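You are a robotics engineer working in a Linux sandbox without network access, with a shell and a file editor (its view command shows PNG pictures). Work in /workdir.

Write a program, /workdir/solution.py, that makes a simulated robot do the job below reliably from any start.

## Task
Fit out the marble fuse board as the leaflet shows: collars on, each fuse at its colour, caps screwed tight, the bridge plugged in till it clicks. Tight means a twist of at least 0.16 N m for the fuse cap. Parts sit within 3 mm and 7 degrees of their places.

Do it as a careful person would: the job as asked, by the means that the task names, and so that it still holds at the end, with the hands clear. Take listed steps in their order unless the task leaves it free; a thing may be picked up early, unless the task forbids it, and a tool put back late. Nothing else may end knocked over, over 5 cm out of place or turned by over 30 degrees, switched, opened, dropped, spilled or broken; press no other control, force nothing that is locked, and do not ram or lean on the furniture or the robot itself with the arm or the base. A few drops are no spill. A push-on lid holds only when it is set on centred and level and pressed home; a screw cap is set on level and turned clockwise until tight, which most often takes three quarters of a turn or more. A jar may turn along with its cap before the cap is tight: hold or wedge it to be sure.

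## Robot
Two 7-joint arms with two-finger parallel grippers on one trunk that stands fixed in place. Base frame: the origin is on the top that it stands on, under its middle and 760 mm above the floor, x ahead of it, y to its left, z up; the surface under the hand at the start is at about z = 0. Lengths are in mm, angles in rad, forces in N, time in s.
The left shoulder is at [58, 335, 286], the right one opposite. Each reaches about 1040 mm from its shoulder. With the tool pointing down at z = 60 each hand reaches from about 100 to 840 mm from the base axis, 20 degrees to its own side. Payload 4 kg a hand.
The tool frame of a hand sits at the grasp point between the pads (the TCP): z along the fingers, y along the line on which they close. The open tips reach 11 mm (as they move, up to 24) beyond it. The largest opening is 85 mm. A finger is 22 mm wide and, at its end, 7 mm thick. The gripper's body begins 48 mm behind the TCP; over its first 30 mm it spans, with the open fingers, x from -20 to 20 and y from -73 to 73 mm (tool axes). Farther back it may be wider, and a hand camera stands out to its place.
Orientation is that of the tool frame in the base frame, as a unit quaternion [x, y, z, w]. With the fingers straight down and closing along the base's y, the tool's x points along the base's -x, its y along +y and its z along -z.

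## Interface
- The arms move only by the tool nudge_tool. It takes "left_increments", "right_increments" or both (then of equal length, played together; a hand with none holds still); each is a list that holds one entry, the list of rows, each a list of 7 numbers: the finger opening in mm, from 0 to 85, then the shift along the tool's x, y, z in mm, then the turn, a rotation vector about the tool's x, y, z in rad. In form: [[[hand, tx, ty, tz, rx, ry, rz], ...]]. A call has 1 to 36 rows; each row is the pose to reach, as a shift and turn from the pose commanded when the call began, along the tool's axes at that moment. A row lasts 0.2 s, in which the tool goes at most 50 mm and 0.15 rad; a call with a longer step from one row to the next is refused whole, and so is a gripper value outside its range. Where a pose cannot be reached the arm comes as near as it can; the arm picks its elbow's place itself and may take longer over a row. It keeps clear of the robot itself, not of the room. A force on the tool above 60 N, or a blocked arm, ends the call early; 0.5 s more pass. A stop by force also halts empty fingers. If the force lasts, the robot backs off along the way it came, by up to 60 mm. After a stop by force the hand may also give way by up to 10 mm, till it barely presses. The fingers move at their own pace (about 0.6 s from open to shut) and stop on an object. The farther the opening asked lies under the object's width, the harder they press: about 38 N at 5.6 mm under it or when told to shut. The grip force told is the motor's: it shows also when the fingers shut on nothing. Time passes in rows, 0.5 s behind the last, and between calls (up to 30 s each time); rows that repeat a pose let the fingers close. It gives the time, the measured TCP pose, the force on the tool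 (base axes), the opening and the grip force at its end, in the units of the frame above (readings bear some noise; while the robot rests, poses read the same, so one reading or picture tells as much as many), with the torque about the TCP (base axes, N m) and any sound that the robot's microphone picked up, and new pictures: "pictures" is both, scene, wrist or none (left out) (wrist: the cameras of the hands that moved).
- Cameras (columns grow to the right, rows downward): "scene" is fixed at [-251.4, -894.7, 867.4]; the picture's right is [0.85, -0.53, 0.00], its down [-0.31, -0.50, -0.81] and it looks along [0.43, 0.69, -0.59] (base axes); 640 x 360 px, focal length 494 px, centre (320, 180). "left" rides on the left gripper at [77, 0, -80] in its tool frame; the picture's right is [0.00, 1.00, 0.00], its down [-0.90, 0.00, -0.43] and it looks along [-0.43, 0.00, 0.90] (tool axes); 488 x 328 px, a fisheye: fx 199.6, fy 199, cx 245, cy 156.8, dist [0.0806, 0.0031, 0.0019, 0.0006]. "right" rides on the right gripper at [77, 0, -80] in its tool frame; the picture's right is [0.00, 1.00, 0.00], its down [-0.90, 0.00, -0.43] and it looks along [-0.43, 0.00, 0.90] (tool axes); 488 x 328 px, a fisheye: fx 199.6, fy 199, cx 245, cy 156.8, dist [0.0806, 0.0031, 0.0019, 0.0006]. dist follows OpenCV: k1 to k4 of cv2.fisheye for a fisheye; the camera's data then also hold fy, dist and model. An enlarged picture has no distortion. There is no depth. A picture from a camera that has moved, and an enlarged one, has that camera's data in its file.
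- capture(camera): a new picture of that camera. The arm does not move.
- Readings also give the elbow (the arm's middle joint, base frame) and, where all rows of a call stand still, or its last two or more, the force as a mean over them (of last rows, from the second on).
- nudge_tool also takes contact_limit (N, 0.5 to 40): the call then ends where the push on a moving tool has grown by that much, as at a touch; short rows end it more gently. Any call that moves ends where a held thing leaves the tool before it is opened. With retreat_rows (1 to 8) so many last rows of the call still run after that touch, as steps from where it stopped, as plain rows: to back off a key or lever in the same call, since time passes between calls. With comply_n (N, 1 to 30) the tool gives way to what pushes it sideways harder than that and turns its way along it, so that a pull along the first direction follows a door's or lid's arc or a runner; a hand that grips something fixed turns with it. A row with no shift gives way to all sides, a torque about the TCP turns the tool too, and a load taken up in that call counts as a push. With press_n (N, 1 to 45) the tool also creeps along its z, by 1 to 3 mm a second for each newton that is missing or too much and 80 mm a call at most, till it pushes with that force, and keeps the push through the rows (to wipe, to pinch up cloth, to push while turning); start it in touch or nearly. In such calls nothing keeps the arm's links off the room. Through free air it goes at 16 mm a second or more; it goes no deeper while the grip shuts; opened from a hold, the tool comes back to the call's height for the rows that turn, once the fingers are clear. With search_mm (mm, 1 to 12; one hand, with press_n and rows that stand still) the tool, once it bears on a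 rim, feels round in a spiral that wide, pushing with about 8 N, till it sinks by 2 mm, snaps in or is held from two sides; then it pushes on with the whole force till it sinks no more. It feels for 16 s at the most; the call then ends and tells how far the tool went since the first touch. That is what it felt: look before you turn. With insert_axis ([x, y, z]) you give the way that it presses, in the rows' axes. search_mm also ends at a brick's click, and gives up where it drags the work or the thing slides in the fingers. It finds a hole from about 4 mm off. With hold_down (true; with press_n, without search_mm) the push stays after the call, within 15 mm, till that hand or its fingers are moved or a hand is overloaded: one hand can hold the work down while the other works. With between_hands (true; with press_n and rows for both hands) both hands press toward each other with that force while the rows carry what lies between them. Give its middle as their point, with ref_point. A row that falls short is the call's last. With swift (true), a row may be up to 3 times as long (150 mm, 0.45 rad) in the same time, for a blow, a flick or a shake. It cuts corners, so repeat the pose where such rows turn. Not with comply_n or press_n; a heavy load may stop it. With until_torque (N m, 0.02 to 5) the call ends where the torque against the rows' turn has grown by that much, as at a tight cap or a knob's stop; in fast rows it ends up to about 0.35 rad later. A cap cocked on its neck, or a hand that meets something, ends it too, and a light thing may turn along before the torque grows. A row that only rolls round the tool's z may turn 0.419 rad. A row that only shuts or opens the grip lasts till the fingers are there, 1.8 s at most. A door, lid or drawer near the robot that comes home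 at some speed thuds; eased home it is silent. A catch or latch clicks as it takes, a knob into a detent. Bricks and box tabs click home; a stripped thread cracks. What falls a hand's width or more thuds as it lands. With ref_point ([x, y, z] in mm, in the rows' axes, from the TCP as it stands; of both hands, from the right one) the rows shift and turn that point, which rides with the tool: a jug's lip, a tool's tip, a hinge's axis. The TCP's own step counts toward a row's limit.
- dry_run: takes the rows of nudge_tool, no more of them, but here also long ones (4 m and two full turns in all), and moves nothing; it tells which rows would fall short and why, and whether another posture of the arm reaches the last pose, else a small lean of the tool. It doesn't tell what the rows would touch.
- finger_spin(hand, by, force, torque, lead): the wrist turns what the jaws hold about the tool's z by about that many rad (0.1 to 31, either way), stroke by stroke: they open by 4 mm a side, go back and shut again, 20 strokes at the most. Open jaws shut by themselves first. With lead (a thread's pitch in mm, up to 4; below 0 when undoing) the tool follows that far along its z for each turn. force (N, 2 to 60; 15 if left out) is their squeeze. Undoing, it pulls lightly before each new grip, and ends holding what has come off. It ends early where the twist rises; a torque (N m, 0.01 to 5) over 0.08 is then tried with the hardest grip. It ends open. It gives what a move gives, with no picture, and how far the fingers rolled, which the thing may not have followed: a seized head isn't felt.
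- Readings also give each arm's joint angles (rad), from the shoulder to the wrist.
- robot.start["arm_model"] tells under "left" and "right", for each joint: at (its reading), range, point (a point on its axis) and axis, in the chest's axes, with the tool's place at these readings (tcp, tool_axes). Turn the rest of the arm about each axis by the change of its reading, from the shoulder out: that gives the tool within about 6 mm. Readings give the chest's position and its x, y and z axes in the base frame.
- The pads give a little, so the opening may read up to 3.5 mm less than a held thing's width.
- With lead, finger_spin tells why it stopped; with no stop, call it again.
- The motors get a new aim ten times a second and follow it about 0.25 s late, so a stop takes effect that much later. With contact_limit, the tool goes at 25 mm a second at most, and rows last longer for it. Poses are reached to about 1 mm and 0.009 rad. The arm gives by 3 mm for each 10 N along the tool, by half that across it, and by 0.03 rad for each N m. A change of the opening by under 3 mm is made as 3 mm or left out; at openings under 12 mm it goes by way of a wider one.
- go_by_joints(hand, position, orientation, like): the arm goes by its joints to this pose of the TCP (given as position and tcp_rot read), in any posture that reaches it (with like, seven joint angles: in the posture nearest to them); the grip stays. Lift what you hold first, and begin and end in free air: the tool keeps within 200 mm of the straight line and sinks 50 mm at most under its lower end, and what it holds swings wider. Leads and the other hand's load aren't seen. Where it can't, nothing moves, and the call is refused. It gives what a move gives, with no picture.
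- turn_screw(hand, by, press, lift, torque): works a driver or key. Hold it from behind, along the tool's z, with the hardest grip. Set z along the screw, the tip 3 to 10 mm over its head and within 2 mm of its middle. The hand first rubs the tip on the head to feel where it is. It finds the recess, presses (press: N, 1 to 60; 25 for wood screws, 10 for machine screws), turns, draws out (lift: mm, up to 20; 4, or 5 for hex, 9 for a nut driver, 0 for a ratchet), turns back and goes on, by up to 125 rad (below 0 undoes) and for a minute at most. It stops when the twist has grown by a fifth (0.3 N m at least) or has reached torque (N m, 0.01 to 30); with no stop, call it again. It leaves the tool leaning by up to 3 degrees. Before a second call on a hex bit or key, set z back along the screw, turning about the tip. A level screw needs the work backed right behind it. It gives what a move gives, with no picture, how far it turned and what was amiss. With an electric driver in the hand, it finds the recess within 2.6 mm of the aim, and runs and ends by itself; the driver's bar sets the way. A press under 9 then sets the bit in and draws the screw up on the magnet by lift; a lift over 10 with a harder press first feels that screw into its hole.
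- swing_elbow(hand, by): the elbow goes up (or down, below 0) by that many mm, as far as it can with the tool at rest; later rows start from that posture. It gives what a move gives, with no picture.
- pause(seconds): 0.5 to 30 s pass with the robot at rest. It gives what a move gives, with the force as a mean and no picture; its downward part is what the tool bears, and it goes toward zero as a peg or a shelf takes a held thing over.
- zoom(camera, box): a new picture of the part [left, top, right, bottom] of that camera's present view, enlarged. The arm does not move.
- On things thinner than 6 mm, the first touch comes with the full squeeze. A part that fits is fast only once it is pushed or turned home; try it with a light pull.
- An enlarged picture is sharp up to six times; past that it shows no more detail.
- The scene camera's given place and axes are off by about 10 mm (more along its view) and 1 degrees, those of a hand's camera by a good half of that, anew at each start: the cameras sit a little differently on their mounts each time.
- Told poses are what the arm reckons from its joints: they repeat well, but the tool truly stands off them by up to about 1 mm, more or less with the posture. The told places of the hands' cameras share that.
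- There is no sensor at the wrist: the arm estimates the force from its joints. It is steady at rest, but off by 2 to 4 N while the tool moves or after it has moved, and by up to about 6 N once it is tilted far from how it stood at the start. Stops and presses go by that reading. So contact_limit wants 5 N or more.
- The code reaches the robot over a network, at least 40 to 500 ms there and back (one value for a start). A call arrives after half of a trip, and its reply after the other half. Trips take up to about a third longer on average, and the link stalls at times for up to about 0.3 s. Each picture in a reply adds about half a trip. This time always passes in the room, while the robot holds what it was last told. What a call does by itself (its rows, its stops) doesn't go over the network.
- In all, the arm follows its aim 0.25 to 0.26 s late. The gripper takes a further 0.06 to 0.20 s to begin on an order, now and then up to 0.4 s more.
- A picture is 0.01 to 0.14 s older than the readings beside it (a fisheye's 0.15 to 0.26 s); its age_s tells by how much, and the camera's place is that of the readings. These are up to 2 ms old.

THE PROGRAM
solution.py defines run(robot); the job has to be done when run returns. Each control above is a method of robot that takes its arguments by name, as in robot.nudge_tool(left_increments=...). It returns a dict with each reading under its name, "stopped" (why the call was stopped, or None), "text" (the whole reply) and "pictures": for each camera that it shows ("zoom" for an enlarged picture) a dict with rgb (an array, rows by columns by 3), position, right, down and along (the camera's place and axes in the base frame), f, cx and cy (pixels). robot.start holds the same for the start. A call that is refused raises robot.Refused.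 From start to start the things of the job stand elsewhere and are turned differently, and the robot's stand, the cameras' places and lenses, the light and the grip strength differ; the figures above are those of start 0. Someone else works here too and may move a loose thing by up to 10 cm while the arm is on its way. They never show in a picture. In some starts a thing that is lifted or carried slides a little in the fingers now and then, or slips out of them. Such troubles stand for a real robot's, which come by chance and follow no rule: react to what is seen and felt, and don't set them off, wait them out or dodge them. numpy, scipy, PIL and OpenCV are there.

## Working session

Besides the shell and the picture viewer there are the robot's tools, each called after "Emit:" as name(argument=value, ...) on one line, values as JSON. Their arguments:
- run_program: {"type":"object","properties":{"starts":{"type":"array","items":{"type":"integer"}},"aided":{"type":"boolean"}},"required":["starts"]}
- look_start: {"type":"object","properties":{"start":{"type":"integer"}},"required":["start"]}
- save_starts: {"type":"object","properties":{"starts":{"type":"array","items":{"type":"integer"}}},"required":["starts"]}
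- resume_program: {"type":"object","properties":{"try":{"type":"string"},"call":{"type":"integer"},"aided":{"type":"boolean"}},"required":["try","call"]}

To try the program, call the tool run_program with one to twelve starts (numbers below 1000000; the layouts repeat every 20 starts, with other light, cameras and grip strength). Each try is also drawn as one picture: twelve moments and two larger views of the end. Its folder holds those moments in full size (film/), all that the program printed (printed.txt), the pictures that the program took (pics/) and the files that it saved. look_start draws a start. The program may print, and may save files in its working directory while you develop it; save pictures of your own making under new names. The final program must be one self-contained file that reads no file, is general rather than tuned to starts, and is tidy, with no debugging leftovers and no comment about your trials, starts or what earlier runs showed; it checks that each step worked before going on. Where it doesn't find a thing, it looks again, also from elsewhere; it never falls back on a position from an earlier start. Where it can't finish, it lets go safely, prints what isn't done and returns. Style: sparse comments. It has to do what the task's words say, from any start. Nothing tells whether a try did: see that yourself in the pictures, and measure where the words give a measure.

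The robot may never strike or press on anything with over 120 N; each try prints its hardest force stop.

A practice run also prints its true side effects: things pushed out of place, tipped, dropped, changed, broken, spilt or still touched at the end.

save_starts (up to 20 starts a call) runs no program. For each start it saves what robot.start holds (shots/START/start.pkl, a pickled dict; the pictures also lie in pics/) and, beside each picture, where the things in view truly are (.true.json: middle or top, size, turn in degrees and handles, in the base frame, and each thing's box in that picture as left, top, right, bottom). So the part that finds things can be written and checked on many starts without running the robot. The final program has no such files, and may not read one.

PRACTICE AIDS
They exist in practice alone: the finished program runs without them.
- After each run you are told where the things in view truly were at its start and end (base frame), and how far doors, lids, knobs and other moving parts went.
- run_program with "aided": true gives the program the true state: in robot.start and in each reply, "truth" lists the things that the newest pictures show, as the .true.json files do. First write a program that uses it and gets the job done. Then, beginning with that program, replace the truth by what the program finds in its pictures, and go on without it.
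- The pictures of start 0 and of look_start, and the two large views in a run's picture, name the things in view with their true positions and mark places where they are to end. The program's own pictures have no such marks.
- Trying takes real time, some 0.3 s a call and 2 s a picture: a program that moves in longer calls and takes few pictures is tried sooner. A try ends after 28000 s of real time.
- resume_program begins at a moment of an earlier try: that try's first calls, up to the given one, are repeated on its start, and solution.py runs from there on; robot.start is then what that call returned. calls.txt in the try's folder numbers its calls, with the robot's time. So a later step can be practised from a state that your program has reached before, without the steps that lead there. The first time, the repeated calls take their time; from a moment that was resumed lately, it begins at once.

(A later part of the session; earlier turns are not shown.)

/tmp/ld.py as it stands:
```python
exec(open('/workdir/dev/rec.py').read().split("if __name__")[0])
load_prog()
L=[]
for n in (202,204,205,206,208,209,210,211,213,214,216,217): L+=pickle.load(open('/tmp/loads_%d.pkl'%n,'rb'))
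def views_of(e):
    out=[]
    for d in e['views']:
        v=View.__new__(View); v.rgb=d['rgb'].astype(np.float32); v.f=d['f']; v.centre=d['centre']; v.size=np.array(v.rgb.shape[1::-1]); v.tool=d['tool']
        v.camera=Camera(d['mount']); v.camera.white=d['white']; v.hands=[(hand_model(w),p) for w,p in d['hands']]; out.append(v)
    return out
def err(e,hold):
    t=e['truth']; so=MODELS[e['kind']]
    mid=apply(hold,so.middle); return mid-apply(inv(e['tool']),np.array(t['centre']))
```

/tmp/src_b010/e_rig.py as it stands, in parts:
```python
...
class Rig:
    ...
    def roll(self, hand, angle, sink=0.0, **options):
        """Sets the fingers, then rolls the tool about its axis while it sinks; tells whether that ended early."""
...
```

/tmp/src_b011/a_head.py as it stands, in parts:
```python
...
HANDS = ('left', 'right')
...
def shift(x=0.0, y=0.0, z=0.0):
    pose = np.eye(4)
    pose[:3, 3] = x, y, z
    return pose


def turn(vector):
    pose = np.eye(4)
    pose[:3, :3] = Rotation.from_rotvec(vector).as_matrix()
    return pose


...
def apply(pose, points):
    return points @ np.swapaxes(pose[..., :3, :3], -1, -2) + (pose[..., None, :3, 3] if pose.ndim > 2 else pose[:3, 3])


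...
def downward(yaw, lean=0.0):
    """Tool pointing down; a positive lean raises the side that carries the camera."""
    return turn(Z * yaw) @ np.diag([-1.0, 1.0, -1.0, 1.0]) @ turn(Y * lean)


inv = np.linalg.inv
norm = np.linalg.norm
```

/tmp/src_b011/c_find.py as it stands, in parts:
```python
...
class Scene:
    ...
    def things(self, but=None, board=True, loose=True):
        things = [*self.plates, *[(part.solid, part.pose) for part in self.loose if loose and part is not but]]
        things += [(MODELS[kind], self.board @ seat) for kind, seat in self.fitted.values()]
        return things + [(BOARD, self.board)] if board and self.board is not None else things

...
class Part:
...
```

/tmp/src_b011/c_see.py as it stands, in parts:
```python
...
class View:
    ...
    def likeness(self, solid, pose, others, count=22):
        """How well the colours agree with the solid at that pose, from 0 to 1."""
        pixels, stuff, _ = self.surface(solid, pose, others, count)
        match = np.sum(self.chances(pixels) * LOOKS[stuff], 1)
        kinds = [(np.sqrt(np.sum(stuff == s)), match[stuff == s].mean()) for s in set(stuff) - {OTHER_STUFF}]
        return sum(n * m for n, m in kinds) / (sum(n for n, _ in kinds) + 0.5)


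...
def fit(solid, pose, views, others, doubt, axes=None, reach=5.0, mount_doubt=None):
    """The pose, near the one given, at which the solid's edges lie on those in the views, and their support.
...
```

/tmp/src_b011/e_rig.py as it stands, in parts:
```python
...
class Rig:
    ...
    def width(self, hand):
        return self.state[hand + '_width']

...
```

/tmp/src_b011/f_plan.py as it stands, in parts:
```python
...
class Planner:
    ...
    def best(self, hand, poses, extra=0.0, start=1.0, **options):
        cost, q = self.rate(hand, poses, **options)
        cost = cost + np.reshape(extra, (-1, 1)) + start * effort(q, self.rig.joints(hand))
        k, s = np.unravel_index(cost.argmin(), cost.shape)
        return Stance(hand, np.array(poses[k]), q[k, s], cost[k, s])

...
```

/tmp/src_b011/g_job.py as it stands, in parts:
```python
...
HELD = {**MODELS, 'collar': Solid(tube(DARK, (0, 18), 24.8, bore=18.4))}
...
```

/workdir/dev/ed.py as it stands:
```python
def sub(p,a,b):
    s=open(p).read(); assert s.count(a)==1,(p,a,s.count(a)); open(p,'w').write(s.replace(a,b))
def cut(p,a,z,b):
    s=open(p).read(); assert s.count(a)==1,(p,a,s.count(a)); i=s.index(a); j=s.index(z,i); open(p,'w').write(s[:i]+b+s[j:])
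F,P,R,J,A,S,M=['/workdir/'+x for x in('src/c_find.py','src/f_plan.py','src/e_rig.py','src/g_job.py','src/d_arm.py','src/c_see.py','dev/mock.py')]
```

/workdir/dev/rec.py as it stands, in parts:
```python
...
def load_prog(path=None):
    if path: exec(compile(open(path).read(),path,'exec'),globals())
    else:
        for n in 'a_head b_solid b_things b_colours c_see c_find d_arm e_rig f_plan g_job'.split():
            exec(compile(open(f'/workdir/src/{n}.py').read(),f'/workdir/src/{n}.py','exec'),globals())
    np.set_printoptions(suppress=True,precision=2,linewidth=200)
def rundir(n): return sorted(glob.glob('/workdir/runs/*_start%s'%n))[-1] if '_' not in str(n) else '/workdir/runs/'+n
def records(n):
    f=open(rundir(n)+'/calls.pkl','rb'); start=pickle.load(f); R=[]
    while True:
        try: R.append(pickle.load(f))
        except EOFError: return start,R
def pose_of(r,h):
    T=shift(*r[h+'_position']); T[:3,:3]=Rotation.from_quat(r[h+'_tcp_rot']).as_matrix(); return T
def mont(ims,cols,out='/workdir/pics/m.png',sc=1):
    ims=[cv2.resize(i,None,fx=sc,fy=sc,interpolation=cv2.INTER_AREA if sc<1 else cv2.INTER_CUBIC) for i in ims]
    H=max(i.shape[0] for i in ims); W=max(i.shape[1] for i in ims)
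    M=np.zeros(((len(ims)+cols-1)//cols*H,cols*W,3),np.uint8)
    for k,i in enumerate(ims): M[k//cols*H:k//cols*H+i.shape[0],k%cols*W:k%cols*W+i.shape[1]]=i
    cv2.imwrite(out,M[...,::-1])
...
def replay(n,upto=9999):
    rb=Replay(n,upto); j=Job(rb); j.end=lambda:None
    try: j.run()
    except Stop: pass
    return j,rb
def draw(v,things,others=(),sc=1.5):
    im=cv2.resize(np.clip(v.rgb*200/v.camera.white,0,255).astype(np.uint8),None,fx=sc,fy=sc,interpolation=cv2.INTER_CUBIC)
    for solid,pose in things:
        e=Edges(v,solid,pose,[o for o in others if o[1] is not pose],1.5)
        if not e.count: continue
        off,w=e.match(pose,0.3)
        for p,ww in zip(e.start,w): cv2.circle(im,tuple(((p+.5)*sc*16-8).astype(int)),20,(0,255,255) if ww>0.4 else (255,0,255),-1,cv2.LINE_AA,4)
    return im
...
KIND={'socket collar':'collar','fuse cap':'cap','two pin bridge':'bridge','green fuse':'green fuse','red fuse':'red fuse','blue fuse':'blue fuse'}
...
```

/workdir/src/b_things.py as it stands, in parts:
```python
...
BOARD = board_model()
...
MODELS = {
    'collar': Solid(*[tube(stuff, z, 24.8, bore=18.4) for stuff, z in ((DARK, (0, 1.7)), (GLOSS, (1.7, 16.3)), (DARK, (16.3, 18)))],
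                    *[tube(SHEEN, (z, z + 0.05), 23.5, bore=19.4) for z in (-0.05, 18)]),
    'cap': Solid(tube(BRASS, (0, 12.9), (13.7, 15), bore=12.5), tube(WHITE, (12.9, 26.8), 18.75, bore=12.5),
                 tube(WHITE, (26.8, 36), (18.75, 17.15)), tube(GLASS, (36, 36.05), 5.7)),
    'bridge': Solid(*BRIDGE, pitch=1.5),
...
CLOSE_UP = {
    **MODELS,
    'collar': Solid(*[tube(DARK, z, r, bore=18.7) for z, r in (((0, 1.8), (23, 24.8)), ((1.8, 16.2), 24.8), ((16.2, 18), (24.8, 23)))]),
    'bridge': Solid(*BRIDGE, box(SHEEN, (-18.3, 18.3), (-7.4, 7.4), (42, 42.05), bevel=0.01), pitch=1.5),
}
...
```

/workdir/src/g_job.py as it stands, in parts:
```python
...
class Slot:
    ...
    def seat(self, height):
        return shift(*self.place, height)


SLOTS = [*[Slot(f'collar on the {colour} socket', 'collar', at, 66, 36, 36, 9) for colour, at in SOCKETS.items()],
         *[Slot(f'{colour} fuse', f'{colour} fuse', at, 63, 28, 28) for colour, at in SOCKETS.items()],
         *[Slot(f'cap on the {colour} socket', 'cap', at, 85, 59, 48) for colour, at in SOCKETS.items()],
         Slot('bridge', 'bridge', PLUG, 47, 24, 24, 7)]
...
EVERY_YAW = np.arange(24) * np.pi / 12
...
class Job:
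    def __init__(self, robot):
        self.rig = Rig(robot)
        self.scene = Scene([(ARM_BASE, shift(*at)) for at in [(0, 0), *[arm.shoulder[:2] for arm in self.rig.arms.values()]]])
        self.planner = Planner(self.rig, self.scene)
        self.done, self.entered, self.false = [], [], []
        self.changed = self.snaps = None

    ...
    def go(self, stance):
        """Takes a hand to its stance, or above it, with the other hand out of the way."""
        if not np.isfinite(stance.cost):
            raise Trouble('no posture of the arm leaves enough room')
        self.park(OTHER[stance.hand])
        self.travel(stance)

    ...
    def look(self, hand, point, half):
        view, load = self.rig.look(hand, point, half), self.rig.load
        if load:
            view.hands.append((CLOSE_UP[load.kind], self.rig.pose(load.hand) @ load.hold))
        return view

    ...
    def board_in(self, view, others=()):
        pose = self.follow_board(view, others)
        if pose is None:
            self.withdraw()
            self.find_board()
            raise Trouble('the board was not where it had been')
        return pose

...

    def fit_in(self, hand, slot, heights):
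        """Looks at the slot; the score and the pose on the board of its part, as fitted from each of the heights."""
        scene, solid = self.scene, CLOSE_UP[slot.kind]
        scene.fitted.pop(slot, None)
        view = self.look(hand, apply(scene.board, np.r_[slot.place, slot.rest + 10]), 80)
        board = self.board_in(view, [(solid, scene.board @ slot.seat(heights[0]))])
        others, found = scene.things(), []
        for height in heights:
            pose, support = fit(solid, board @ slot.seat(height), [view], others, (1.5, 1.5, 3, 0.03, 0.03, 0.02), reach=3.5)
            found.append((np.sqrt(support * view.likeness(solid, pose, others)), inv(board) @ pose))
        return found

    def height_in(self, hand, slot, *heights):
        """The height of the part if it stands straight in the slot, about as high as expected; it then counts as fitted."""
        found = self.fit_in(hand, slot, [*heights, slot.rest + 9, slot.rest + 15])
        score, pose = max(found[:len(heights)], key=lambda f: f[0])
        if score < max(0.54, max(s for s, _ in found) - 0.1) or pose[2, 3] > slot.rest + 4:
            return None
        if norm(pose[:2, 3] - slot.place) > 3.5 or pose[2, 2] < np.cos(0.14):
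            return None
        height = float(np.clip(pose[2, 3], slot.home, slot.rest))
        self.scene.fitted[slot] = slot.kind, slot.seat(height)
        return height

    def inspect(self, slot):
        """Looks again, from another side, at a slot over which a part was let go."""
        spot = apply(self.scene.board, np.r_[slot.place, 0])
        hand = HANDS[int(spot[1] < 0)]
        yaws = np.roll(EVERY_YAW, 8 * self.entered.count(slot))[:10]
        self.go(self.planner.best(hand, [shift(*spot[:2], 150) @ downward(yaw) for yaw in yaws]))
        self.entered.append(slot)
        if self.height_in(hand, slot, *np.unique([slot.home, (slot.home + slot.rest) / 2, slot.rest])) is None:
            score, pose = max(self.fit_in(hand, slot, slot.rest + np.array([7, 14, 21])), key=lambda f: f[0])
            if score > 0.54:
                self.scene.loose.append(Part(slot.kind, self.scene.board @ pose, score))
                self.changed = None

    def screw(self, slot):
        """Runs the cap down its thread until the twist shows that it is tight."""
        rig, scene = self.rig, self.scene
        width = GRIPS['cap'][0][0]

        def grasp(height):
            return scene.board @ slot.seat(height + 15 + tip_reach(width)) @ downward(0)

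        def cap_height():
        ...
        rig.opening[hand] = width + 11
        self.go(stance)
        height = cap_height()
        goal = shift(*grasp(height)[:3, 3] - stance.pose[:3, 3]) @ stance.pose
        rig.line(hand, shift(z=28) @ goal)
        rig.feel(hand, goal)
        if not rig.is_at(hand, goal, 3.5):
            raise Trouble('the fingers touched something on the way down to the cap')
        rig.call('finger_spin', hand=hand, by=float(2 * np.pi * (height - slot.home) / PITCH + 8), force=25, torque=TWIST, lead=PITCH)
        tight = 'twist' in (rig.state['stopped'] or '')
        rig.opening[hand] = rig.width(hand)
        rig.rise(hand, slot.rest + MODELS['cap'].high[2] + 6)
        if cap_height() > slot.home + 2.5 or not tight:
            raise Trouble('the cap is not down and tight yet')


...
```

```bash
cd /workdir; cat > /tmp/slots.py <<'E'
exec(open('/workdir/dev/rec.py').read().split("if __name__")[0])
n=sys.argv[1]
load_prog(rundir(n)+'/program.py')
log=[]
def pack(s,v): return dict(rgb=np.clip(v.rgb,0,255).astype(np.float16),f=v.f,centre=v.centre,tool=v.tool,mount=v.camera.mount,white=v.camera.white,hands=[(round(s.rig.width(h)),s.rig.pose(h)) for h in HANDS])
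def fit_in(s,hand,slot,heights):
    scene=s.scene; solid=HELD[slot.kind]
    scene.fitted.pop(slot,None)
    view=s.look(hand,apply(scene.board,np.r_[slot.place,slot.rest+10]),80)
    board=s.board_in(view,[(solid,scene.board@slot.seat(heights[0]))]); others=scene.things(); r=[]
    for h in heights:
        pose,sup=fit(solid,board@slot.seat(h),[view],others,(1.5,1.5,3,.03,.03,.02),reach=3.5); r.append((np.sqrt(sup*view.likeness(solid,pose,others)),inv(board)@pose))
    tr=[t for t in s.rig.robot.truth if KIND.get(t['name'])==slot.kind]; mid=apply(board,np.r_[slot.place,slot.rest+10])
    t=min(tr,key=lambda t:norm(mid-t['centre'])) if tr else None
    log.append(dict(n=n,k=s.rig.robot.k-1,slot=SLOTS.index(slot),kind=slot.kind,heights=heights,board=board,fitted=list(scene.fitted.values()),truth=t,views=[pack(s,view)]))
    return r
Job.fit_in=fit_in
j,rb=replay(n)
pickle.dump(log,open('/tmp/slots_%s.pkl'%n,'wb'))
E
(for n in 202 204 205 206 208 209; do python3 /tmp/slots.py $n; done > /dev/null 2>&1) & (for n in 210 211 213 214 216 217; do python3 /tmp/slots.py $n; done > /dev/null 2>&1); wait
cat > /tmp/sl.py <<'E'
exec(open('/tmp/ld.py').read())
Q=[]
for n in (202,204,205,206,208,209,210,211,213,214,216,217): Q+=pickle.load(open('/tmp/slots_%d.pkl'%n,'rb'))
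def others_of(e): return [(MODELS[k],e['board']@s) for k,s in e['fitted']]+[(BOARD,e['board'])]
E
cat > /tmp/a.py <<'E'
exec(open('/tmp/sl.py').read())
ims=[]
for e in Q:
    if e['kind']=='collar' and e['truth']:
        t=e['truth']; loc=apply(inv(e['board']),np.array(t['centre']))-np.r_[SLOTS[e['slot']].place,45]
        print(e['n'],e['k'],loc.round(1),t['tilt'],end=' | ')
        if abs(loc[2])>2 or (int(e['n']),e['slot']) in((214,1),(210,2)):
            im=draw(views_of(e)[0],[(CLOSE_UP['collar'],e['board']@SLOTS[e['slot']].seat(36))],others_of(e),sc=1); cv2.putText(im,'%s %d z%.0f t%d'%(e['n'],e['k'],loc[2],t['tilt']),(5,25),0,.8,(255,255,0),2); ims.append(im)
mont(ims,4,sc=.8)
E
python3 /tmp/a.py
```

```text
202 84 [-0.1  0.8  0.2] 0 | 202 100 [ 0.   0.8 -0. ] 0 | 202 116 [0.6 0.6 0.5] 0 | 204 70 [ 0.5 -1.2  0.1] 0 | 204 91 [ 0.7 -0.   0.3] 0 | 204 107 [0.9 0.7 0.3] 0 | 205 66 [ 0.2 -0.8  0. ] 0 | 205 84 [-0.9 -0.6  0.2] 0 | 205 101 [-1.4 -1.4 15.7] 15 | 205 104 [-1.2 -1.8 15.2] 15 | 205 105 [-1.  -1.6 15.4] 15 | 205 206 [-0.1 -1.2  0.1] 0 | 206 65 [-0.3  0.9  0.2] 0 | 206 82 [-0.3  0.  -0. ] 0 | 206 98 [-0.5  0.5 -0.2] 0 | 208 69 [ 1.4 -0.5 -0.2] 0 | 208 108 [-0.3 -0.3  0.1] 0 | 208 124 [ 0.2 -1.4  0. ] 0 | 209 78 [ 1.6 -0.1 -0. ] 0 | 209 95 [ 0.5 -0.3  0.2] 0 | 209 117 [-0.5  0.1  0.1] 0 | 210 61 [ 0.7  0.3 13.5] 12 | 210 64 [ 0.1  0.9 13.1] 12 | 210 65 [-0.   1.  13.2] 12 | 210 127 [ 0.1 -0.7 -0.1] 0 | 210 143 [ 0.2  0.6 -0. ] 0 | 210 165 [ 2.4 -1.4 16.5] 19 | 211 57 [-0.7  0.9 -0.2] 0 | 211 73 [-0.1 -0.1  0.2] 0 | 211 90 [-0.5  0.2  0.3] 0 | 213 73 [0.8 1.4 0.6] 0 | 213 89 [-0.4  0.9 -0.1] 0 | 213 125 [-0.3  0.2  0.2] 0 | 214 70 [-1.   0.8 -0.5] 0 | 214 88 [ 0.1  6.1 14.3] 34 | 214 109 [1.1 0.1 0.3] 0 | 216 75 [-0.7  0.8 -0.4] 0 | 216 93 [-0.1  1.6 -0.3] 0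 | 216 122 [-0.4  1.2  0.4] 0 | 217 79 [ 0.5 -0.2 -0.2] 0 | 217 97 [-0.4  0.8  0.1] 0 | 217 113 [ 0.   0.3 -0.4] 0 | 
```

View /workdir/pics/m.png

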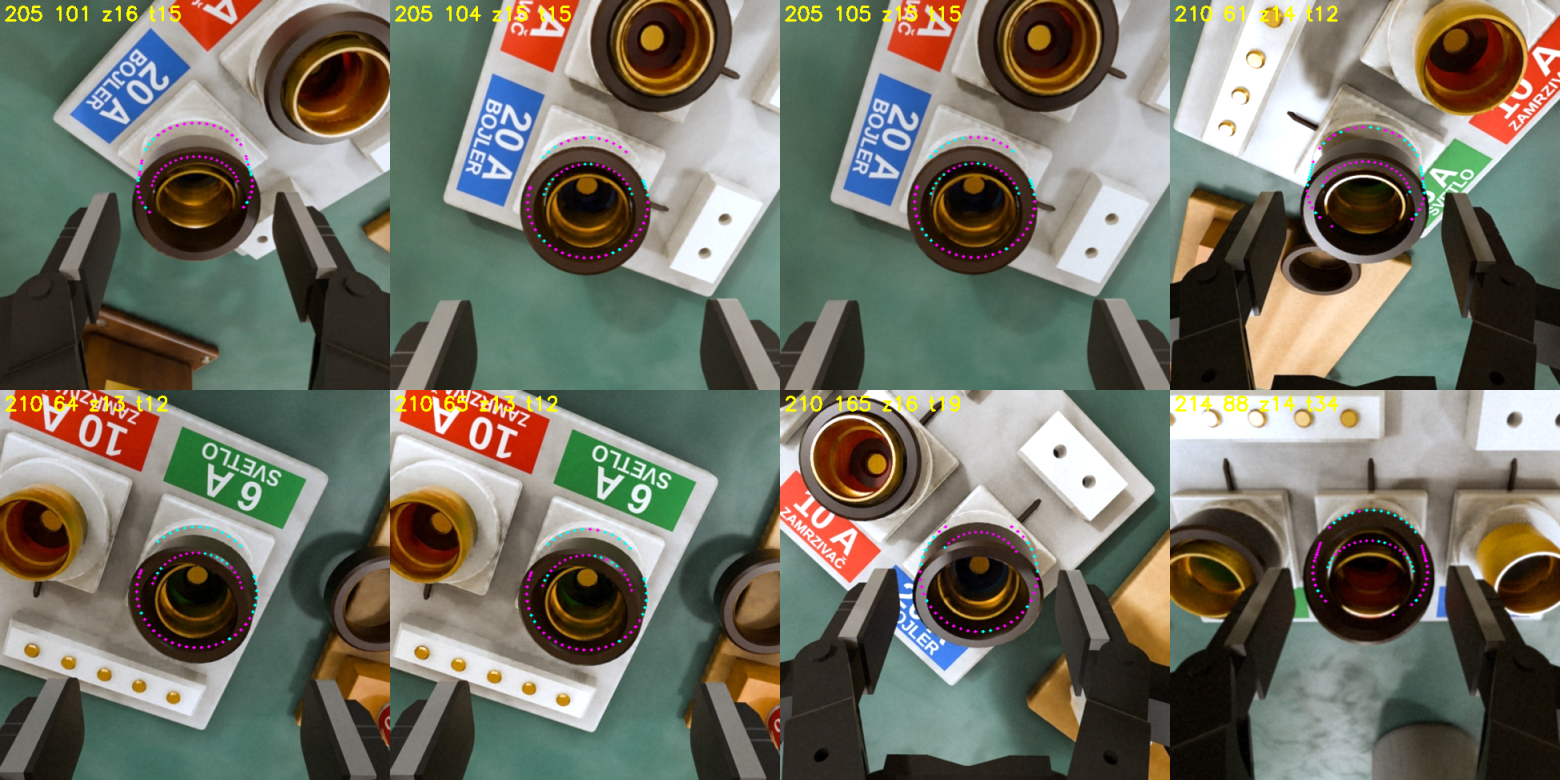

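```bash
cd /workdir; cat > /tmp/a.py <<'E'
exec(open('/tmp/sl.py').read())
for kind in('collar','fuse','bridge'):
  good=[];bad=[]
  for e in Q:
    if kind in e['kind'] and e['truth']:
        t=e['truth']; slot=SLOTS[e['slot']]; so=CLOSE_UP[e['kind']]
        loc=apply(inv(e['board']),np.array(t['centre']))-np.r_[slot.place,slot.rest+so.high[2]/2]
        v=views_of(e)[0]; O=others_of(e); B=e['board']
        def sc(h,d,reach=3.5):
            pose,sup=fit(so,B@slot.seat(h),[v],O,d,reach=reach); p=inv(B)@pose
            return sup,v.likeness(so,pose,O),norm(p[:2,3]-slot.place),p[2,3]-slot.rest,np.arccos(min(1,p[2,2]))
        a=sc(slot.rest,(1,1,1,.01,.01,.02),2.5); b=max((sc(slot.rest+h,(2,2,3,.15,.15,.02),5) for h in(8,15)),key=lambda r:r[0]*r[1])
        row=(np.sqrt(a[0]*a[1]),*a,np.sqrt(b[0]*b[1]),b[3],b[4])
        if abs(loc[2])>3 or norm(loc[:2])>4: print('BAD ',e['n'],e['k'],np.array(row))
        else: good.append(row)
  g=np.array(good); print(kind,len(g),'min',g.min(0),'\n   max',g.max(0),'\n   med',np.median(g,0),'worst margin',np.sort(g[:,0]-np.where(g[:,7]>5,g[:,6],0))[:4])
E
python3 /tmp/a.py
```

```text
BAD  205 101 [ 0.47  0.38  0.59  0.83 -0.44  0.    0.77 16.63  0.17]
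BAD  205 104 [ 0.47  0.27  0.83  0.63  0.98  0.01  0.84 14.32  0.02]
BAD  205 105 [ 0.52  0.33  0.81  0.79  1.    0.    0.84 14.23  0.02]
BAD  210 61 [ 0.62  0.54  0.7   0.88 -0.8   0.01  0.7  12.55  0.06]
BAD  210 64 [ 0.58  0.42  0.8   1.22  2.71  0.01  0.85 14.63  0.23]
BAD  210 65 [ 0.58  0.43  0.77  1.2   2.84  0.01  0.85 14.55  0.23]
BAD  210 165 [0.66 0.52 0.85 1.71 4.31 0.01 0.68 5.57 0.03]
BAD  214 88 [ 0.58  0.39  0.84  2.58  1.38  0.01  0.72 16.21  0.15]
collar 34 min [ 0.7   0.63  0.66  0.29 -0.43  0.    0.56 -2.68  0.01] 
   max [0.9  0.86 0.95 1.81 0.92 0.02 0.86 7.23 0.29] 
   med [0.81 0.76 0.87 0.73 0.39 0.01 0.81 0.84 0.07] worst margin [0.2  0.7  0.73 0.75]
fuse 36 min [ 0.59  0.67  0.52  0.03 -0.26  0.    0.32 -0.01  0.  ] 
   max [0.81 0.86 0.8  1.12 0.69 0.01 0.81 6.92 0.47] 
   med [0.76 0.78 0.74 0.42 0.21 0.   0.76 0.74 0.01] worst margin [0.33 0.59 0.6  0.68]
BAD  202 350 [ 0.06  0.02  0.19  0.32 -0.    0.    0.09  8.52  0.07]
BAD  202 355 [ 0.15  0.04  0.51  0.32 -0.19  0.    0.33 18.62  0.1 ]
BAD  202 356 [ 0.15  0.04  0.5   0.38  0.14  0.    0.35 10.63  0.12]
bridge 10 min [ 0.72  0.65  0.73  0.17 -1.66  0.01  0.71 -2.    0.02] 
   max [ 0.88  0.85  0.9   1.2  -0.48  0.02  0.85 14.37  0.22] 
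   med [ 0.81  0.81  0.82  0.7  -1.34  0.01  0.8  -0.66  0.03] worst margin [0.11 0.72 0.74 0.77]
```

```bash
cd /workdir; cat > /tmp/a.py <<'E'
exec(open('/tmp/sl.py').read())
for kind in('collar','fuse','cap','bridge'):
  good=[]; t0=time.time()
  for e in Q:
    if kind in e['kind'] and e['truth'] and len(e['heights'])>2 and e['heights'][0]<=SLOTS[e['slot']].rest:
        t=e['truth']; slot=SLOTS[e['slot']]; so=CLOSE_UP[e['kind']]
        loc=apply(inv(e['board']),np.array(t['centre']))-np.r_[slot.place,slot.rest+so.high[2]/2]
        v=views_of(e)[0]; O=others_of(e); B=e['board']
        def sc(start,d,reach):
            pose,sup=fit(so,B@start,[v],O,d,reach=reach); p=inv(B)@pose
            return np.sqrt(sup*v.likeness(so,pose,O)),norm(p[:2,3]-slot.place),p[2,3]-slot.rest,np.arccos(min(1,p[2,2]))
        a=max(sc(slot.seat(h),(1.2,1.2,2,.015,.015,.02),3.5) for h in e['heights'][:-2])
        starts=[slot.seat(slot.rest+h)@turn(.25*np.array(w)) for h in(8,15) for w in((0,0,0),X,-X,Y,-Y)]
        b=max([r for r in (sc(s,(2.5,2.5,3,.12,.12,.02),5) for s in starts) if r[2]>5 or r[3]>.2],default=(0,0,0,0))
        row=(*a,a[2]-loc[2],*b)
        if loc[2]>3 or norm(loc[:2])>4: print('BAD ',e['n'],e['k'],np.array(row),loc.round(),t['tilt'])
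        else:
            good.append(row)
            if a[0]-b[0]<.08: print('close',e['n'],e['k'],np.array(row),loc.round(),t['tilt'])
  g=np.array(good); print(kind,len(g),'min',g.min(0),'\n   max',g.max(0),'\n   med',np.median(g,0),'worst margin',np.sort(g[:,0]-g[:,5])[:6],(time.time()-t0)/len(g))
E
python3 /tmp/a.py
```

```text
close 202 84 [ 0.83  0.37 -0.21  0.   -0.46  0.84  3.33  0.85  0.32] [-0.  1.  0.] 0
close 202 100 [ 0.84  0.56 -0.06  0.   -0.05  0.84  2.47 -0.12  0.2 ] [ 0.  1. -0.] 0
close 202 116 [ 0.83  0.75 -0.24  0.01 -0.7   0.81  1.42 -0.09  0.21] [1. 1. 0.] 0
close 204 70 [0.84 0.53 0.32 0.   0.2  0.87 2.8  1.03 0.28] [ 0. -1.  0.] 0
close 204 91 [0.89 0.45 0.81 0.   0.51 0.86 2.64 2.13 0.24] [ 1. -0.  0.] 0
close 204 107 [0.84 0.71 0.92 0.   0.59 0.83 1.81 0.46 0.2 ] [1. 1. 0.] 0
BAD  205 101 [  0.46   0.39   3.48   0.02 -12.26   0.78   0.36  15.97   0.28] [-1. -1. 16.] 15
BAD  205 104 [  0.68   5.3   -2.41   0.02 -17.64   0.84   1.09  14.33   0.02] [-1. -2. 15.] 15
close 208 108 [0.85 0.79 0.75 0.02 0.69 0.84 1.06 0.15 0.2 ] [-0. -0.  0.] 0
close 208 124 [0.9  0.59 0.99 0.   0.95 0.86 2.17 2.11 0.22] [ 0. -1.  0.] 0
close 209 117 [0.89 0.3  0.42 0.   0.29 0.87 2.38 1.54 0.22] [-1.  0.  0.] 0
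BAD  210 61 [  0.61   0.75  -0.96   0.01 -14.48   0.72   2.39  12.97   0.07] [ 1.  0. 14.] 12
BAD  210 64 [  0.73   4.23  -2.78   0.04 -15.9    0.86   1.08  14.52   0.23] [ 0.  1. 13.] 12
close 210 127 [0.83 1.12 0.57 0.02 0.65 0.75 3.76 2.38 0.2 ] [ 0. -1. -0.] 0
close 210 143 [0.73 2.18 1.03 0.02 1.05 0.68 1.65 0.25 0.22] [ 0.  1. -0.] 0
BAD  210 165 [  0.66   1.42   5.09   0.01 -11.4    0.79   0.43  16.66   0.31] [ 2. -1. 16.] 19
close 211 90 [0.81 0.88 0.43 0.01 0.11 0.74 0.75 0.49 0.26] [-0.  0.  0.] 0
close 213 125 [0.83 0.79 0.73 0.01 0.57 0.85 1.87 0.5  0.21] [-0.  0.  0.] 0
BAD  214 88 [ 0.57  2.84  4.94  0.02 -9.39  0.77  4.38 15.75  0.32] [ 0.  6. 14.] 34
close 214 109 [ 0.88  0.46  0.1   0.   -0.21  0.85  3.17  1.6   0.27] [1. 0. 0.] 0
close 217 79 [0.88 0.35 0.33 0.   0.53 0.84 2.93 1.57 0.26] [ 1. -0. -0.] 0
close 217 97 [0.81 1.   0.27 0.   0.22 0.74 2.93 0.58 0.26] [-0.  1.  0.] 0
collar 34 min [ 0.71  0.3  -0.44  0.   -0.7   0.43  0.53 -1.76  0.2 ] 
   max [ 0.9   2.18  1.03  0.04  1.05  0.87  4.25 10.41  0.52] 
   med [0.81 0.83 0.43 0.01 0.32 0.72 2.53 1.55 0.24] worst margin [-0.02 -0.02 -0.01  0.    0.01  0.01] 0.23287738070768468
fuse 36 min [ 0.59  0.07 -0.35  0.   -0.5   0.26  1.3   0.93  0.05] 
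   max [ 0.81  1.23  0.86  0.01  0.88  0.58 13.73 37.44  0.57] 
   med [ 0.76  0.51  0.28  0.    0.35  0.38  5.44 15.94  0.23] worst margin [0.17 0.21 0.21 0.21 0.22 0.23] 0.3312722576989068
close 204 211 [0.76 0.1  3.86 0.01 3.74 0.78 1.5  5.26 0.05] [ 0. -0.  0.] 0
close 213 210 [0.73 0.52 0.86 0.   0.58 0.67 6.4  5.64 0.12] [ 0. -0.  0.] 0
close 214 186 [ 0.75  0.24 -0.23  0.   -0.28  0.67  7.64  6.86  0.12] [-0. -0.  0.] 0
close 216 190 [0.76 0.08 4.07 0.   5.11 0.8  1.68 5.36 0.05] [ 0. -0. -1.] 0
close 217 255 [0.71 0.6  1.51 0.   1.36 0.67 4.24 5.01 0.09] [-0. -1.  0.] 0
cap 180 min [  0.61   0.01 -11.44   0.    -1.32   0.37   0.28  -1.84   0.05] 
   max [ 0.83  0.99  4.07  0.02  5.11  0.8  16.15 32.5   0.83] 
   med [ 0.76  0.36 -8.68  0.01  0.4   0.48  6.83 11.39  0.33] worst margin [-0.04 -0.02  0.04  0.06  0.08  0.09] 0.322098794248369
BAD  202 350 [0.09 2.95 3.34 0.   8.14 0.52 2.69 9.81 0.41] [ -5. -24.  -5.] 22
BAD  202 355 [ 0.15  0.36 -0.51  0.    3.58  0.41  7.06 13.26  0.18] [ -4. -25.  -4.] 22
close 202 461 [ 0.7   0.66 -1.86  0.03 -1.88  0.74 15.41 -4.7   0.45] [ 1. -1.  0.] 0
close 205 422 [ 0.84  1.01 -2.18  0.02 -1.85  0.77  7.02 15.29  0.04] [-0. -1. -0.] 0
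close 206 321 [ 0.85  1.38 -1.44  0.01 -1.79  0.83  1.62  5.05  0.06] [0. 0. 0.] 0
close 206 323 [ 0.82  1.32 -0.42  0.02 -1.49  0.81  1.66  6.9   0.1 ] [ 0. -0.  1.] 0
close 209 347 [ 0.8   0.51 -2.11  0.02 -1.95  0.76 12.84 -1.8   0.43] [ 0.  0. -0.] 0
close 213 364 [ 0.78  0.16 -1.15  0.01 -0.77  0.76  2.13 13.76  0.19] [ 0.  2. -0.] 0
close 216 327 [ 0.77  0.15 -1.77  0.01 -1.69  0.78 11.05 -2.68  0.41] [ 0.  1. -0.] 0
bridge 10 min [ 0.7   0.15 -2.18  0.01 -1.95  0.68  1.62 -4.7   0.04] 
   max [ 0.88  1.38 -0.42  0.03 -0.77  0.83 15.41 15.86  0.45] 
   med [ 0.82  0.69 -1.71  0.01 -1.74  0.76  6.44  5.54  0.18] worst margin [-0.04 -0.01  0.02  0.02  0.02  0.04] 0.3219613552093506
```

```bash
cd /workdir; cat > /tmp/e1.py <<'E'
exec(open('/workdir/dev/ed.py').read())
cut(J,"    def fit_in(self, hand, slot, heights):","    def screw(self, slot):",'''    def fit_in(self, hand, slot, heights):
        """Looks at the slot; the best fit of its part as it stands there straight, and the best as it hangs above."""
        scene, solid = self.scene, CLOSE_UP[slot.kind]
        scene.fitted.pop(slot, None)
        view = self.look(hand, apply(scene.board, np.r_[slot.place, slot.rest + 10]), 80)
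        board = self.board_in(view, [(solid, scene.board @ slot.seat(heights[0]))])
        others = scene.things()

        def attempt(start, doubt, reach):
            pose, support = fit(solid, board @ start, [view], others, doubt, reach=reach)
            return Part(slot.kind, inv(board) @ pose, np.sqrt(support * view.likeness(solid, pose, others)))

        straight = [attempt(slot.seat(height), (1.2, 1.2, 2, 0.015, 0.015, 0.02), 3.5) for height in heights]
        askew = [attempt(slot.seat(slot.rest + up) @ turn(0.25 * axis), (2.5, 2.5, 3, 0.12, 0.12, 0.02), 5)
                 for up in (8, 15) for axis in (0 * X, X, -X, Y, -Y)]
        askew = [part for part in askew if part.pose[2, 3] > slot.rest + 6] + [Part(slot.kind, slot.seat(0), 0.0)]
        return [max(parts, key=lambda part: part.score) for parts in (straight, askew)]

    def height_in(self, hand, slot, *heights):
        """The height of the part if it stands straight in the slot, about as high as expected; it then counts as fitted."""
        part, self.hanging = self.fit_in(hand, slot, heights)
        foot = part.pose[:3, 3]
        if part.score < max(0.54, self.hanging.score - 0.03) or foot[2] > slot.rest + 5.5 or norm(foot[:2] - slot.place) > 3.5:
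            return None
        height = float(np.clip(foot[2], slot.home, slot.rest))
        self.scene.fitted[slot] = slot.kind, slot.seat(height)
        return height

    def inspect(self, slot):
        """Looks again, from another side, at a slot over which a part was let go."""
        spot = apply(self.scene.board, np.r_[slot.place, 0])
        hand = HANDS[int(spot[1] < 0)]
        yaws = np.roll(EVERY_YAW, 8 * self.entered.count(slot))[:10]
        self.go(self.planner.best(hand, [shift(*spot[:2], 150) @ downward(yaw) for yaw in yaws]))
        self.entered.append(slot)
        heights = np.unique([slot.home, (slot.home + slot.rest) / 2, slot.rest])
        if self.height_in(hand, slot, *heights) is None and self.hanging.score > 0.6:
            self.scene.loose.append(Part(slot.kind, self.scene.board @ self.hanging.pose, self.hanging.score))
            self.changed = None

''')
sub(J,"self.changed = self.snaps = None","self.changed = self.snaps = self.hanging = None")
E
python3 /tmp/e1.py; python3 dev/rec.py 205 100 206 | cut -c1-150 | grep -v 'zoom\|dry_r' | head -70
```

```text
100 193.1 nudge rise<insert                            l n2 [390  23  88] w60 F[2 1 0] Tz-0.17 sw0.77 
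102 194.8 nudge rise<withdraw                          l n2 [390  24 107] w60 F[ 1  1 -1] Tz-0.23 sw0.76 
103 196.5 nudge travel<go<inspect                      l n5 [395  27 150] w60 F[-1  0 -1] Tz-0.18 sw0.92 
106 204.4 go_by by_joints<travel<go<survey<choose<fetc l n0 [367 337 301] w60 F[1 1 0] Tz-0.04 sw0.45 
107 205.3 nudge travel<go<survey<choose<fetch          l n1 [367 336 301] w59 F[2 2 0] Tz-0.03 sw0.45 
118 224.7 nudge travel<park<go<survey<choose<fetch     l n20 [351 503 376] w60 F[ 2  3 -1] Tz0.00 sw0.11 
119 229.5 nudge travel<park<go<survey<choose<fetch     l n20 [250 621 450] w60 F[ 2  2 -1] Tz-0.01 sw-0.01 
120 234.2 nudge travel<go<survey<choose<fetch          r n20 [ 354 -496  368] w85 F[-2  0 -1] Tz0.15 sw-0.06 
121 238.8 nudge travel<go<survey<choose<fetch          r n19 [ 362 -343  295] w85 F[-2  1  0] Tz0.01 sw-0.26 
127 255.2 nudge travel<park<go<survey<choose<fetch     r n20 [ 342 -508  377] w85 F[-1  1  1] Tz0.15 sw-0.05 
128 259.8 nudge travel<park<go<survey<choose<fetch     r n19 [ 249 -620  450] w85 F[0 2 0] Tz0.25 sw0.03 
129 264.6 nudge travel<go<survey<choose<fetch          l n20 [434 399 373] w60 F[2 2 0] Tz-0.05 sw0.19 
130 269.2 nudge travel<go<survey<choose<fetch          l n19 [381 116 300] w59 F[0 1 0] Tz-0.02 sw0.62 
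141 286.2 nudge travel<go<survey<choose<fetch          l n7 [358 345 301] w60 F[ 1 -1 -1] Tz0.00 sw0.62 
154 309.6 nudge travel<park<go<survey<choose<fetch     l n20 [348 511 378] w60 F[ 1  0 -2] Tz-0.06 sw0.20 
155 314.1 nudge travel<park<go<survey<choose<fetch     l n19 [249 620 450] w60 F[ 1  0 -2] Tz-0.08 sw0.03 
156 318.9 nudge travel<go<survey<choose<fetch          r n20 [ 355 -497  368] w85 F[-1  1  0] Tz0.15 sw-0.10 
157 323.5 nudge travel<go<survey<choose<fetch          r n19 [ 361 -343  294] w85 F[1 1 0] Tz0.39 sw-0.31 
164 339.4 nudge travel<park<go<survey<choose<fetch     r n20 [ 344 -509  377] w85 F[0 2 0] Tz0.02 sw-0.07 
165 343.9 nudge travel<park<go<survey<choose<fetch     r n19 [ 250 -619  449] w85 F[0 2 0] Tz0.17 sw0.02 
166 348.7 nudge travel<go<survey<choose<fetch          l n20 [432 399 372] w60 F[-1 -1 -1] Tz0.00 sw0.26 
167 353.2 nudge travel<go<survey<choose<fetch          l n19 [382 116 302] w60 F[0 1 1] Tz-0.09 sw0.81 
180 374.3 go_by by_joints<travel<go<survey<choose<fetc l n0 [318 204 302] w60 F[0 0 0] Tz-0.06 sw0.06 
181 376.4 go_by by_joints<travel<go<survey<choose<fetc l n0 [303 228 301] w60 F[-1  0  0] Tz-0.07 sw-0.05 
182 379.3 go_by by_joints<travel<go<survey<choose<fetc l n0 [224 302 300] w60 F[ 1  0 -1] Tz-0.03 sw0.43 
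183 380.2 nudge travel<go<survey<choose<fetch          l n1 [224 302 301] w60 F[ 0  0 -1] Tz-0.05 sw0.47 
190 392.7 nudge travel<go<fetch                        l n11 [374 219 256] w68 F[ 0  0 -2] Tz-0.01 sw0.02 
191 396.2 nudge travel<go<fetch                        l n10 [390  24 121] w68 F[ 1 -1  1] Tz-0.04 sw0.25 
194 398.7 nudge take<fetch                             l n2 [390  25 102] w68 F[0 1 0] Tz-0.06 sw0.25 
195 400.6 nudge feel<take<fetch                        l n4 [390  24  75] w68 F[ 1 -1  1] Tz-0.05 sw0.22 
196 402.5 nudge fingers<take<fetch                     l n1 [390  24  75] w49 F[-1  2  1] Tz-0.05 sw0.23 
197 403.8 nudge feel<take<fetch                        l n2 [390  24  88] w49 F[ 1  0 -2] Tz-0.17 sw0.23 
198 405.4 nudge travel<go<insert                       l n4 [394  26 112] w49 F[1 2 0] Tz-0.02 sw0.33 
201 407.3 nudge insert                                 l n2 [394  28  93] w49 F[1 0 0] Tz-0.04 sw0.37 
203 409.9 nudge feel<insert                            l n5 [396  27  62] w49 F[4 0 2] Tz-0.01 sw0.38 
204 411.1 nudge fingers<release<insert                 l n1 [395  27  61] w59 F[ 1  0 -1] Tz-0.03 sw0.39 
205 412.2 nudge rise<insert                            l n2 [394  28  87] w59 F[ 0  0 -2] Tz-0.11 sw0.39 
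```

```bash
cd /workdir; cat > /tmp/a.py <<'E'
exec(open('/workdir/dev/rec.py').read().split("if __name__")[0])
load_prog()
for n in (202,204,205,206,208,209,210,211,213,214,216,217):
    start,R=records(n); t=0
    for k,(name,kw,r,st,real) in enumerate(R):
        if name=='finger_spin' and n in(202,206,214): print(n,k,'by %.1f'%kw['by'],'dt %.0f'%(r['t']-t),'z %.1f'%r[kw['hand']+'_position'][2],'w',r[kw['hand']+'_width'],repr(r['stopped']),'|',[l for l in r['text'].split('\n') if 'roll' in l and 'stopped' not in l])
        if not isinstance(r,str): t=r.get('t',t) or t
E
python3 /tmp/a.py | cut -c1-420; python3 dev/rec.py 205 413 425 | cut -c1-260;  python3 dev/rec.py 202 305 328 -v | cut -c1-220
```

```text
202 191 by 26.2 dt 68 z 88.8 w 56.3 None | ['fingers rolled: 16.755']
202 200 by 9.7 dt 17 z 87.0 w 56.0 'the twist at the wrist rose to the torque asked for' | ['fingers rolled: 2.042']
202 228 by 24.7 dt 68 z 86.0 w 54.8 None | ['fingers rolled: 17.977']
202 236 by 10.1 dt 15 z 87.2 w 56.0 'the twist at the wrist rose to the torque asked for' | ['fingers rolled: 0.716']
202 279 by 26.4 dt 64 z 89.5 w 56.3 None | ['fingers rolled: 14.661']
202 287 by 13.9 dt 38 z 87.9 w 56.0 'the twist at the wrist rose to the torque asked for' | ['fingers rolled: 4.224']
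206 173 by 26.4 dt 68 z 87.8 w 54.9 None | ['fingers rolled: 17.628']
206 182 by 9.9 dt 16 z 86.9 w 56.1 'the twist at the wrist rose to the torque asked for' | ['fingers rolled: 1.047']
206 205 by 26.5 dt 67 z 88.0 w 55.5 None | ['fingers rolled: 17.453']
206 216 by 10.1 dt 16 z 87.0 w 55.5 'the twist at the wrist rose to the torque asked for' | ['fingers rolled: 1.518']
206 240 by 26.5 dt 66 z 89.3 w 55.5 None | ['fingers rolled: 15.01']
206 249 by 12.4 dt 29 z 87.1 w 56.4 'the twist at the wrist rose to the torque asked for' | ['fingers rolled: 3.63']
214 189 by 24.9 dt 65 z 88.6 w 54.7 None | ['fingers rolled: 15.184']
214 200 by 10.7 dt 30 z 86.6 w 54.7 'the twist at the wrist rose to the torque asked for' | ['fingers rolled: 3.578']
214 224 by 26.5 dt 67 z 88.8 w 54.7 None | ['fingers rolled: 17.104']
214 235 by 9.4 dt 27 z 86.3 w 56.1 'the twist at the wrist rose to the torque asked for' | ['fingers rolled: 1.78']
214 259 by 26.1 dt 66 z 88.4 w 54.7 None | ['fingers rolled: 16.581']
214 270 by 11.1 dt 28 z 87.2 w 56.1 'the twist at the wrist rose to the torque asked for' | ['fingers rolled: 2.147']
413   0.0 dry_r reaches<insert                        every row is in reach
414 982.6 nudge insert                                 l n4 [400  90  96] w18 F[0 1 0] Tz0.04 sw0.15 
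415   0.0 zoom  look<look<aim<insert                  l
416 985.4 nudge feel<insert                            l n4 [399  90  73] w18 F[0 2 0] Tz-0.01 sw0.14 stopped in row 4 (left hand): the force on the tool changed by as much as was asked; the commanded pose now li
417 987.1 nudge press<insert                           l n5 [399  90  71] w18 F[-9  7 33] Tz0.04 sw0.14 heard: snap
418 988.7 nudge fingers<release<insert                 l n1 [399  90  71] w28 F[ 0  1 -1] Tz-0.01 sw0.14 
419 989.8 nudge rise<insert                            l n2 [399  90  88] w28 F[ 0  1 -1] Tz-0.12 sw0.14 
420 991.1 nudge rise<withdraw                          l n3 [400  90 135] w28 F[ 1  0 -2] Tz-0.09 sw0.14 
421 994.0 nudge travel<go<inspect                      l n10 [399  90 150] w28 F[0 1 0] Tz0.07 sw-0.01 
422   0.0 zoom  look<look<fit_in<height_in<inspect    l
423 998.8 nudge travel<park<end                        l n18 [250 622 448] w28 F[ 0  1 -1] Tz-0.01 sw-0.15 
305 710.1 nudge travel<go<fetch                        l n13 [ 284 -373  157] w59 F[-1 -1 -3] Tz0.05 sw0.53 q[ 1.1  1.1 -0.5  0.5  0.4  1.4  0.4] 
306   0.0 zoom  look<look<examine<fetch               l
307   0.0 dry_r reaches<take<fetch                    every row is in reach
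308 716.7 nudge take<fetch                             l n6 [ 285 -372   49] w59 F[-2 -1 -1] Tz-0.14 sw0.50 q[ 1.1  1.2 -0.5  0.7  0.4  1.1  0.4] 
309 718.2 nudge feel<take<fetch                        l n3 [ 283 -374   28] w59 F[ 0 -1  0] Tz-0.26 sw0.52 q[ 1.1  1.2 -0.5  0.7  0.4  1.1  0.4] 
310 719.9 nudge fingers<take<fetch                     l n1 [ 283 -373   27] w42 F[ 0 -1  0] Tz-0.25 sw0.52 q[ 1.1  1.2 -0.5  0.7  0.4  1.1  0.4] 
311 721.0 nudge feel<take<fetch                        l n2 [ 283 -374   39] w42 F[-1  0 -3] Tz-0.07 sw0.52 q[ 1.1  1.2 -0.5  0.7  0.4  1.1  0.4] 
312 723.1 go_by by_joints<travel<go<pass_over          l n0 [ 282 -374  162] w42 F[-1 -2 -3] Tz-0.19 sw0.54 q[ 1.1  1.1 -0.5  0.5  0.4  1.4  0.4] 
313 725.2 go_by by_joints<travel<go<pass_over          l n0 [ 335 -328  164] w42 F[-2 -1 -1] Tz0.01 sw0.51 q[ 0.9  0.9 -0.6  1.   0.6  1.   0.2] 
314 727.1 go_by by_joints<travel<go<pass_over          l n0 [ 380 -263  168] w42 F[ 0 -3 -2] Tz0.13 sw0.51 q[ 0.7  0.8 -0.7  1.5  1.   0.7 -0. ] 
315 729.4 go_by by_joints<travel<go<pass_over          l n0 [ 399 -209  170] w42 F[-1 -4 -2] Tz0.31 sw0.51 q[ 0.5  0.7 -0.8  1.8  1.5  0.4 -0.4] 
316 732.4 go_by by_joints<travel<go<pass_over          l n0 [ 399 -155  170] w42 F[-1 -2 -3] Tz0.19 sw0.51 q[ 0.3  0.7 -0.8  2.   2.3  0.3 -1. ] 
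317 733.4 go_by by_joints<travel<go<pass_over          l n0 [ 397 -142  185] w42 F[ 0 -3 -3] Tz0.22 sw0.55 q[ 0.2  0.7 -0.9  2.1  2.4  0.3 -1. ] 
318 go_by_joints by_joints<travel<go<pass_over REFUSED it found no way there; nothing moved
319 737.3 go_by by_joints<travel<go<pass_over          l n0 [ 384 -108  191] w42 F[-1 -1 -3] Tz-0.09 sw0.47 q[ 0.1  0.6 -0.9  2.1  1.6  0.1 -0.1] 
320 741.1 go_by by_joints<travel<go<pass_over          l n0 [376 -91 193] w42 F[-1 -1 -1] Tz0.13 sw0.44 q[ 0.1  0.5 -0.9  2.1  0.7  0.1  0.9] 
321 go_by_joints by_joints<travel<go<pass_over REFUSED it found no way there; nothing moved
322 743.3 go_by by_joints<travel<go<pass_over          l n0 [401 -72 211] w42 F[-2 -2 -3] Tz0.19 sw0.34 q[ 0.1  0.4 -0.7  2.2  0.8 -0.1  1. ] 
323 747.8 go_by by_joints<travel<go<pass_over          l n0 [368  -9 227] w42 F[ 0 -2 -2] Tz0.08 sw0.16 q[ 0.   0.3 -0.4  2.3  1.6 -0.6  0.9] 
324 749.2 go_by by_joints<travel<go<pass_over          l n0 [340  15 227] w42 F[ 0 -1 -1] Tz-0.06 sw0.10 q[ 0.   0.3 -0.3  2.3  1.8 -0.8  0.9] 
325 749.9 nudge travel<go<pass_over                    l n1 [340  14 227] w42 F[ 0 -2 -2] Tz0.00 sw0.10 q[ 0.1  0.3 -0.3  2.3  1.8 -0.8  0.9] 
326 753.9 nudge travel<pass_over                       r n17 [337 -85 285] w54 F[-2  3  0] Tz-0.28 sw-0.07 q[-0.3  0.1 -0.3  2.2 -1.   1.  -0.7] 
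327   0.0 zoom  look<look<pass_over                   l
```

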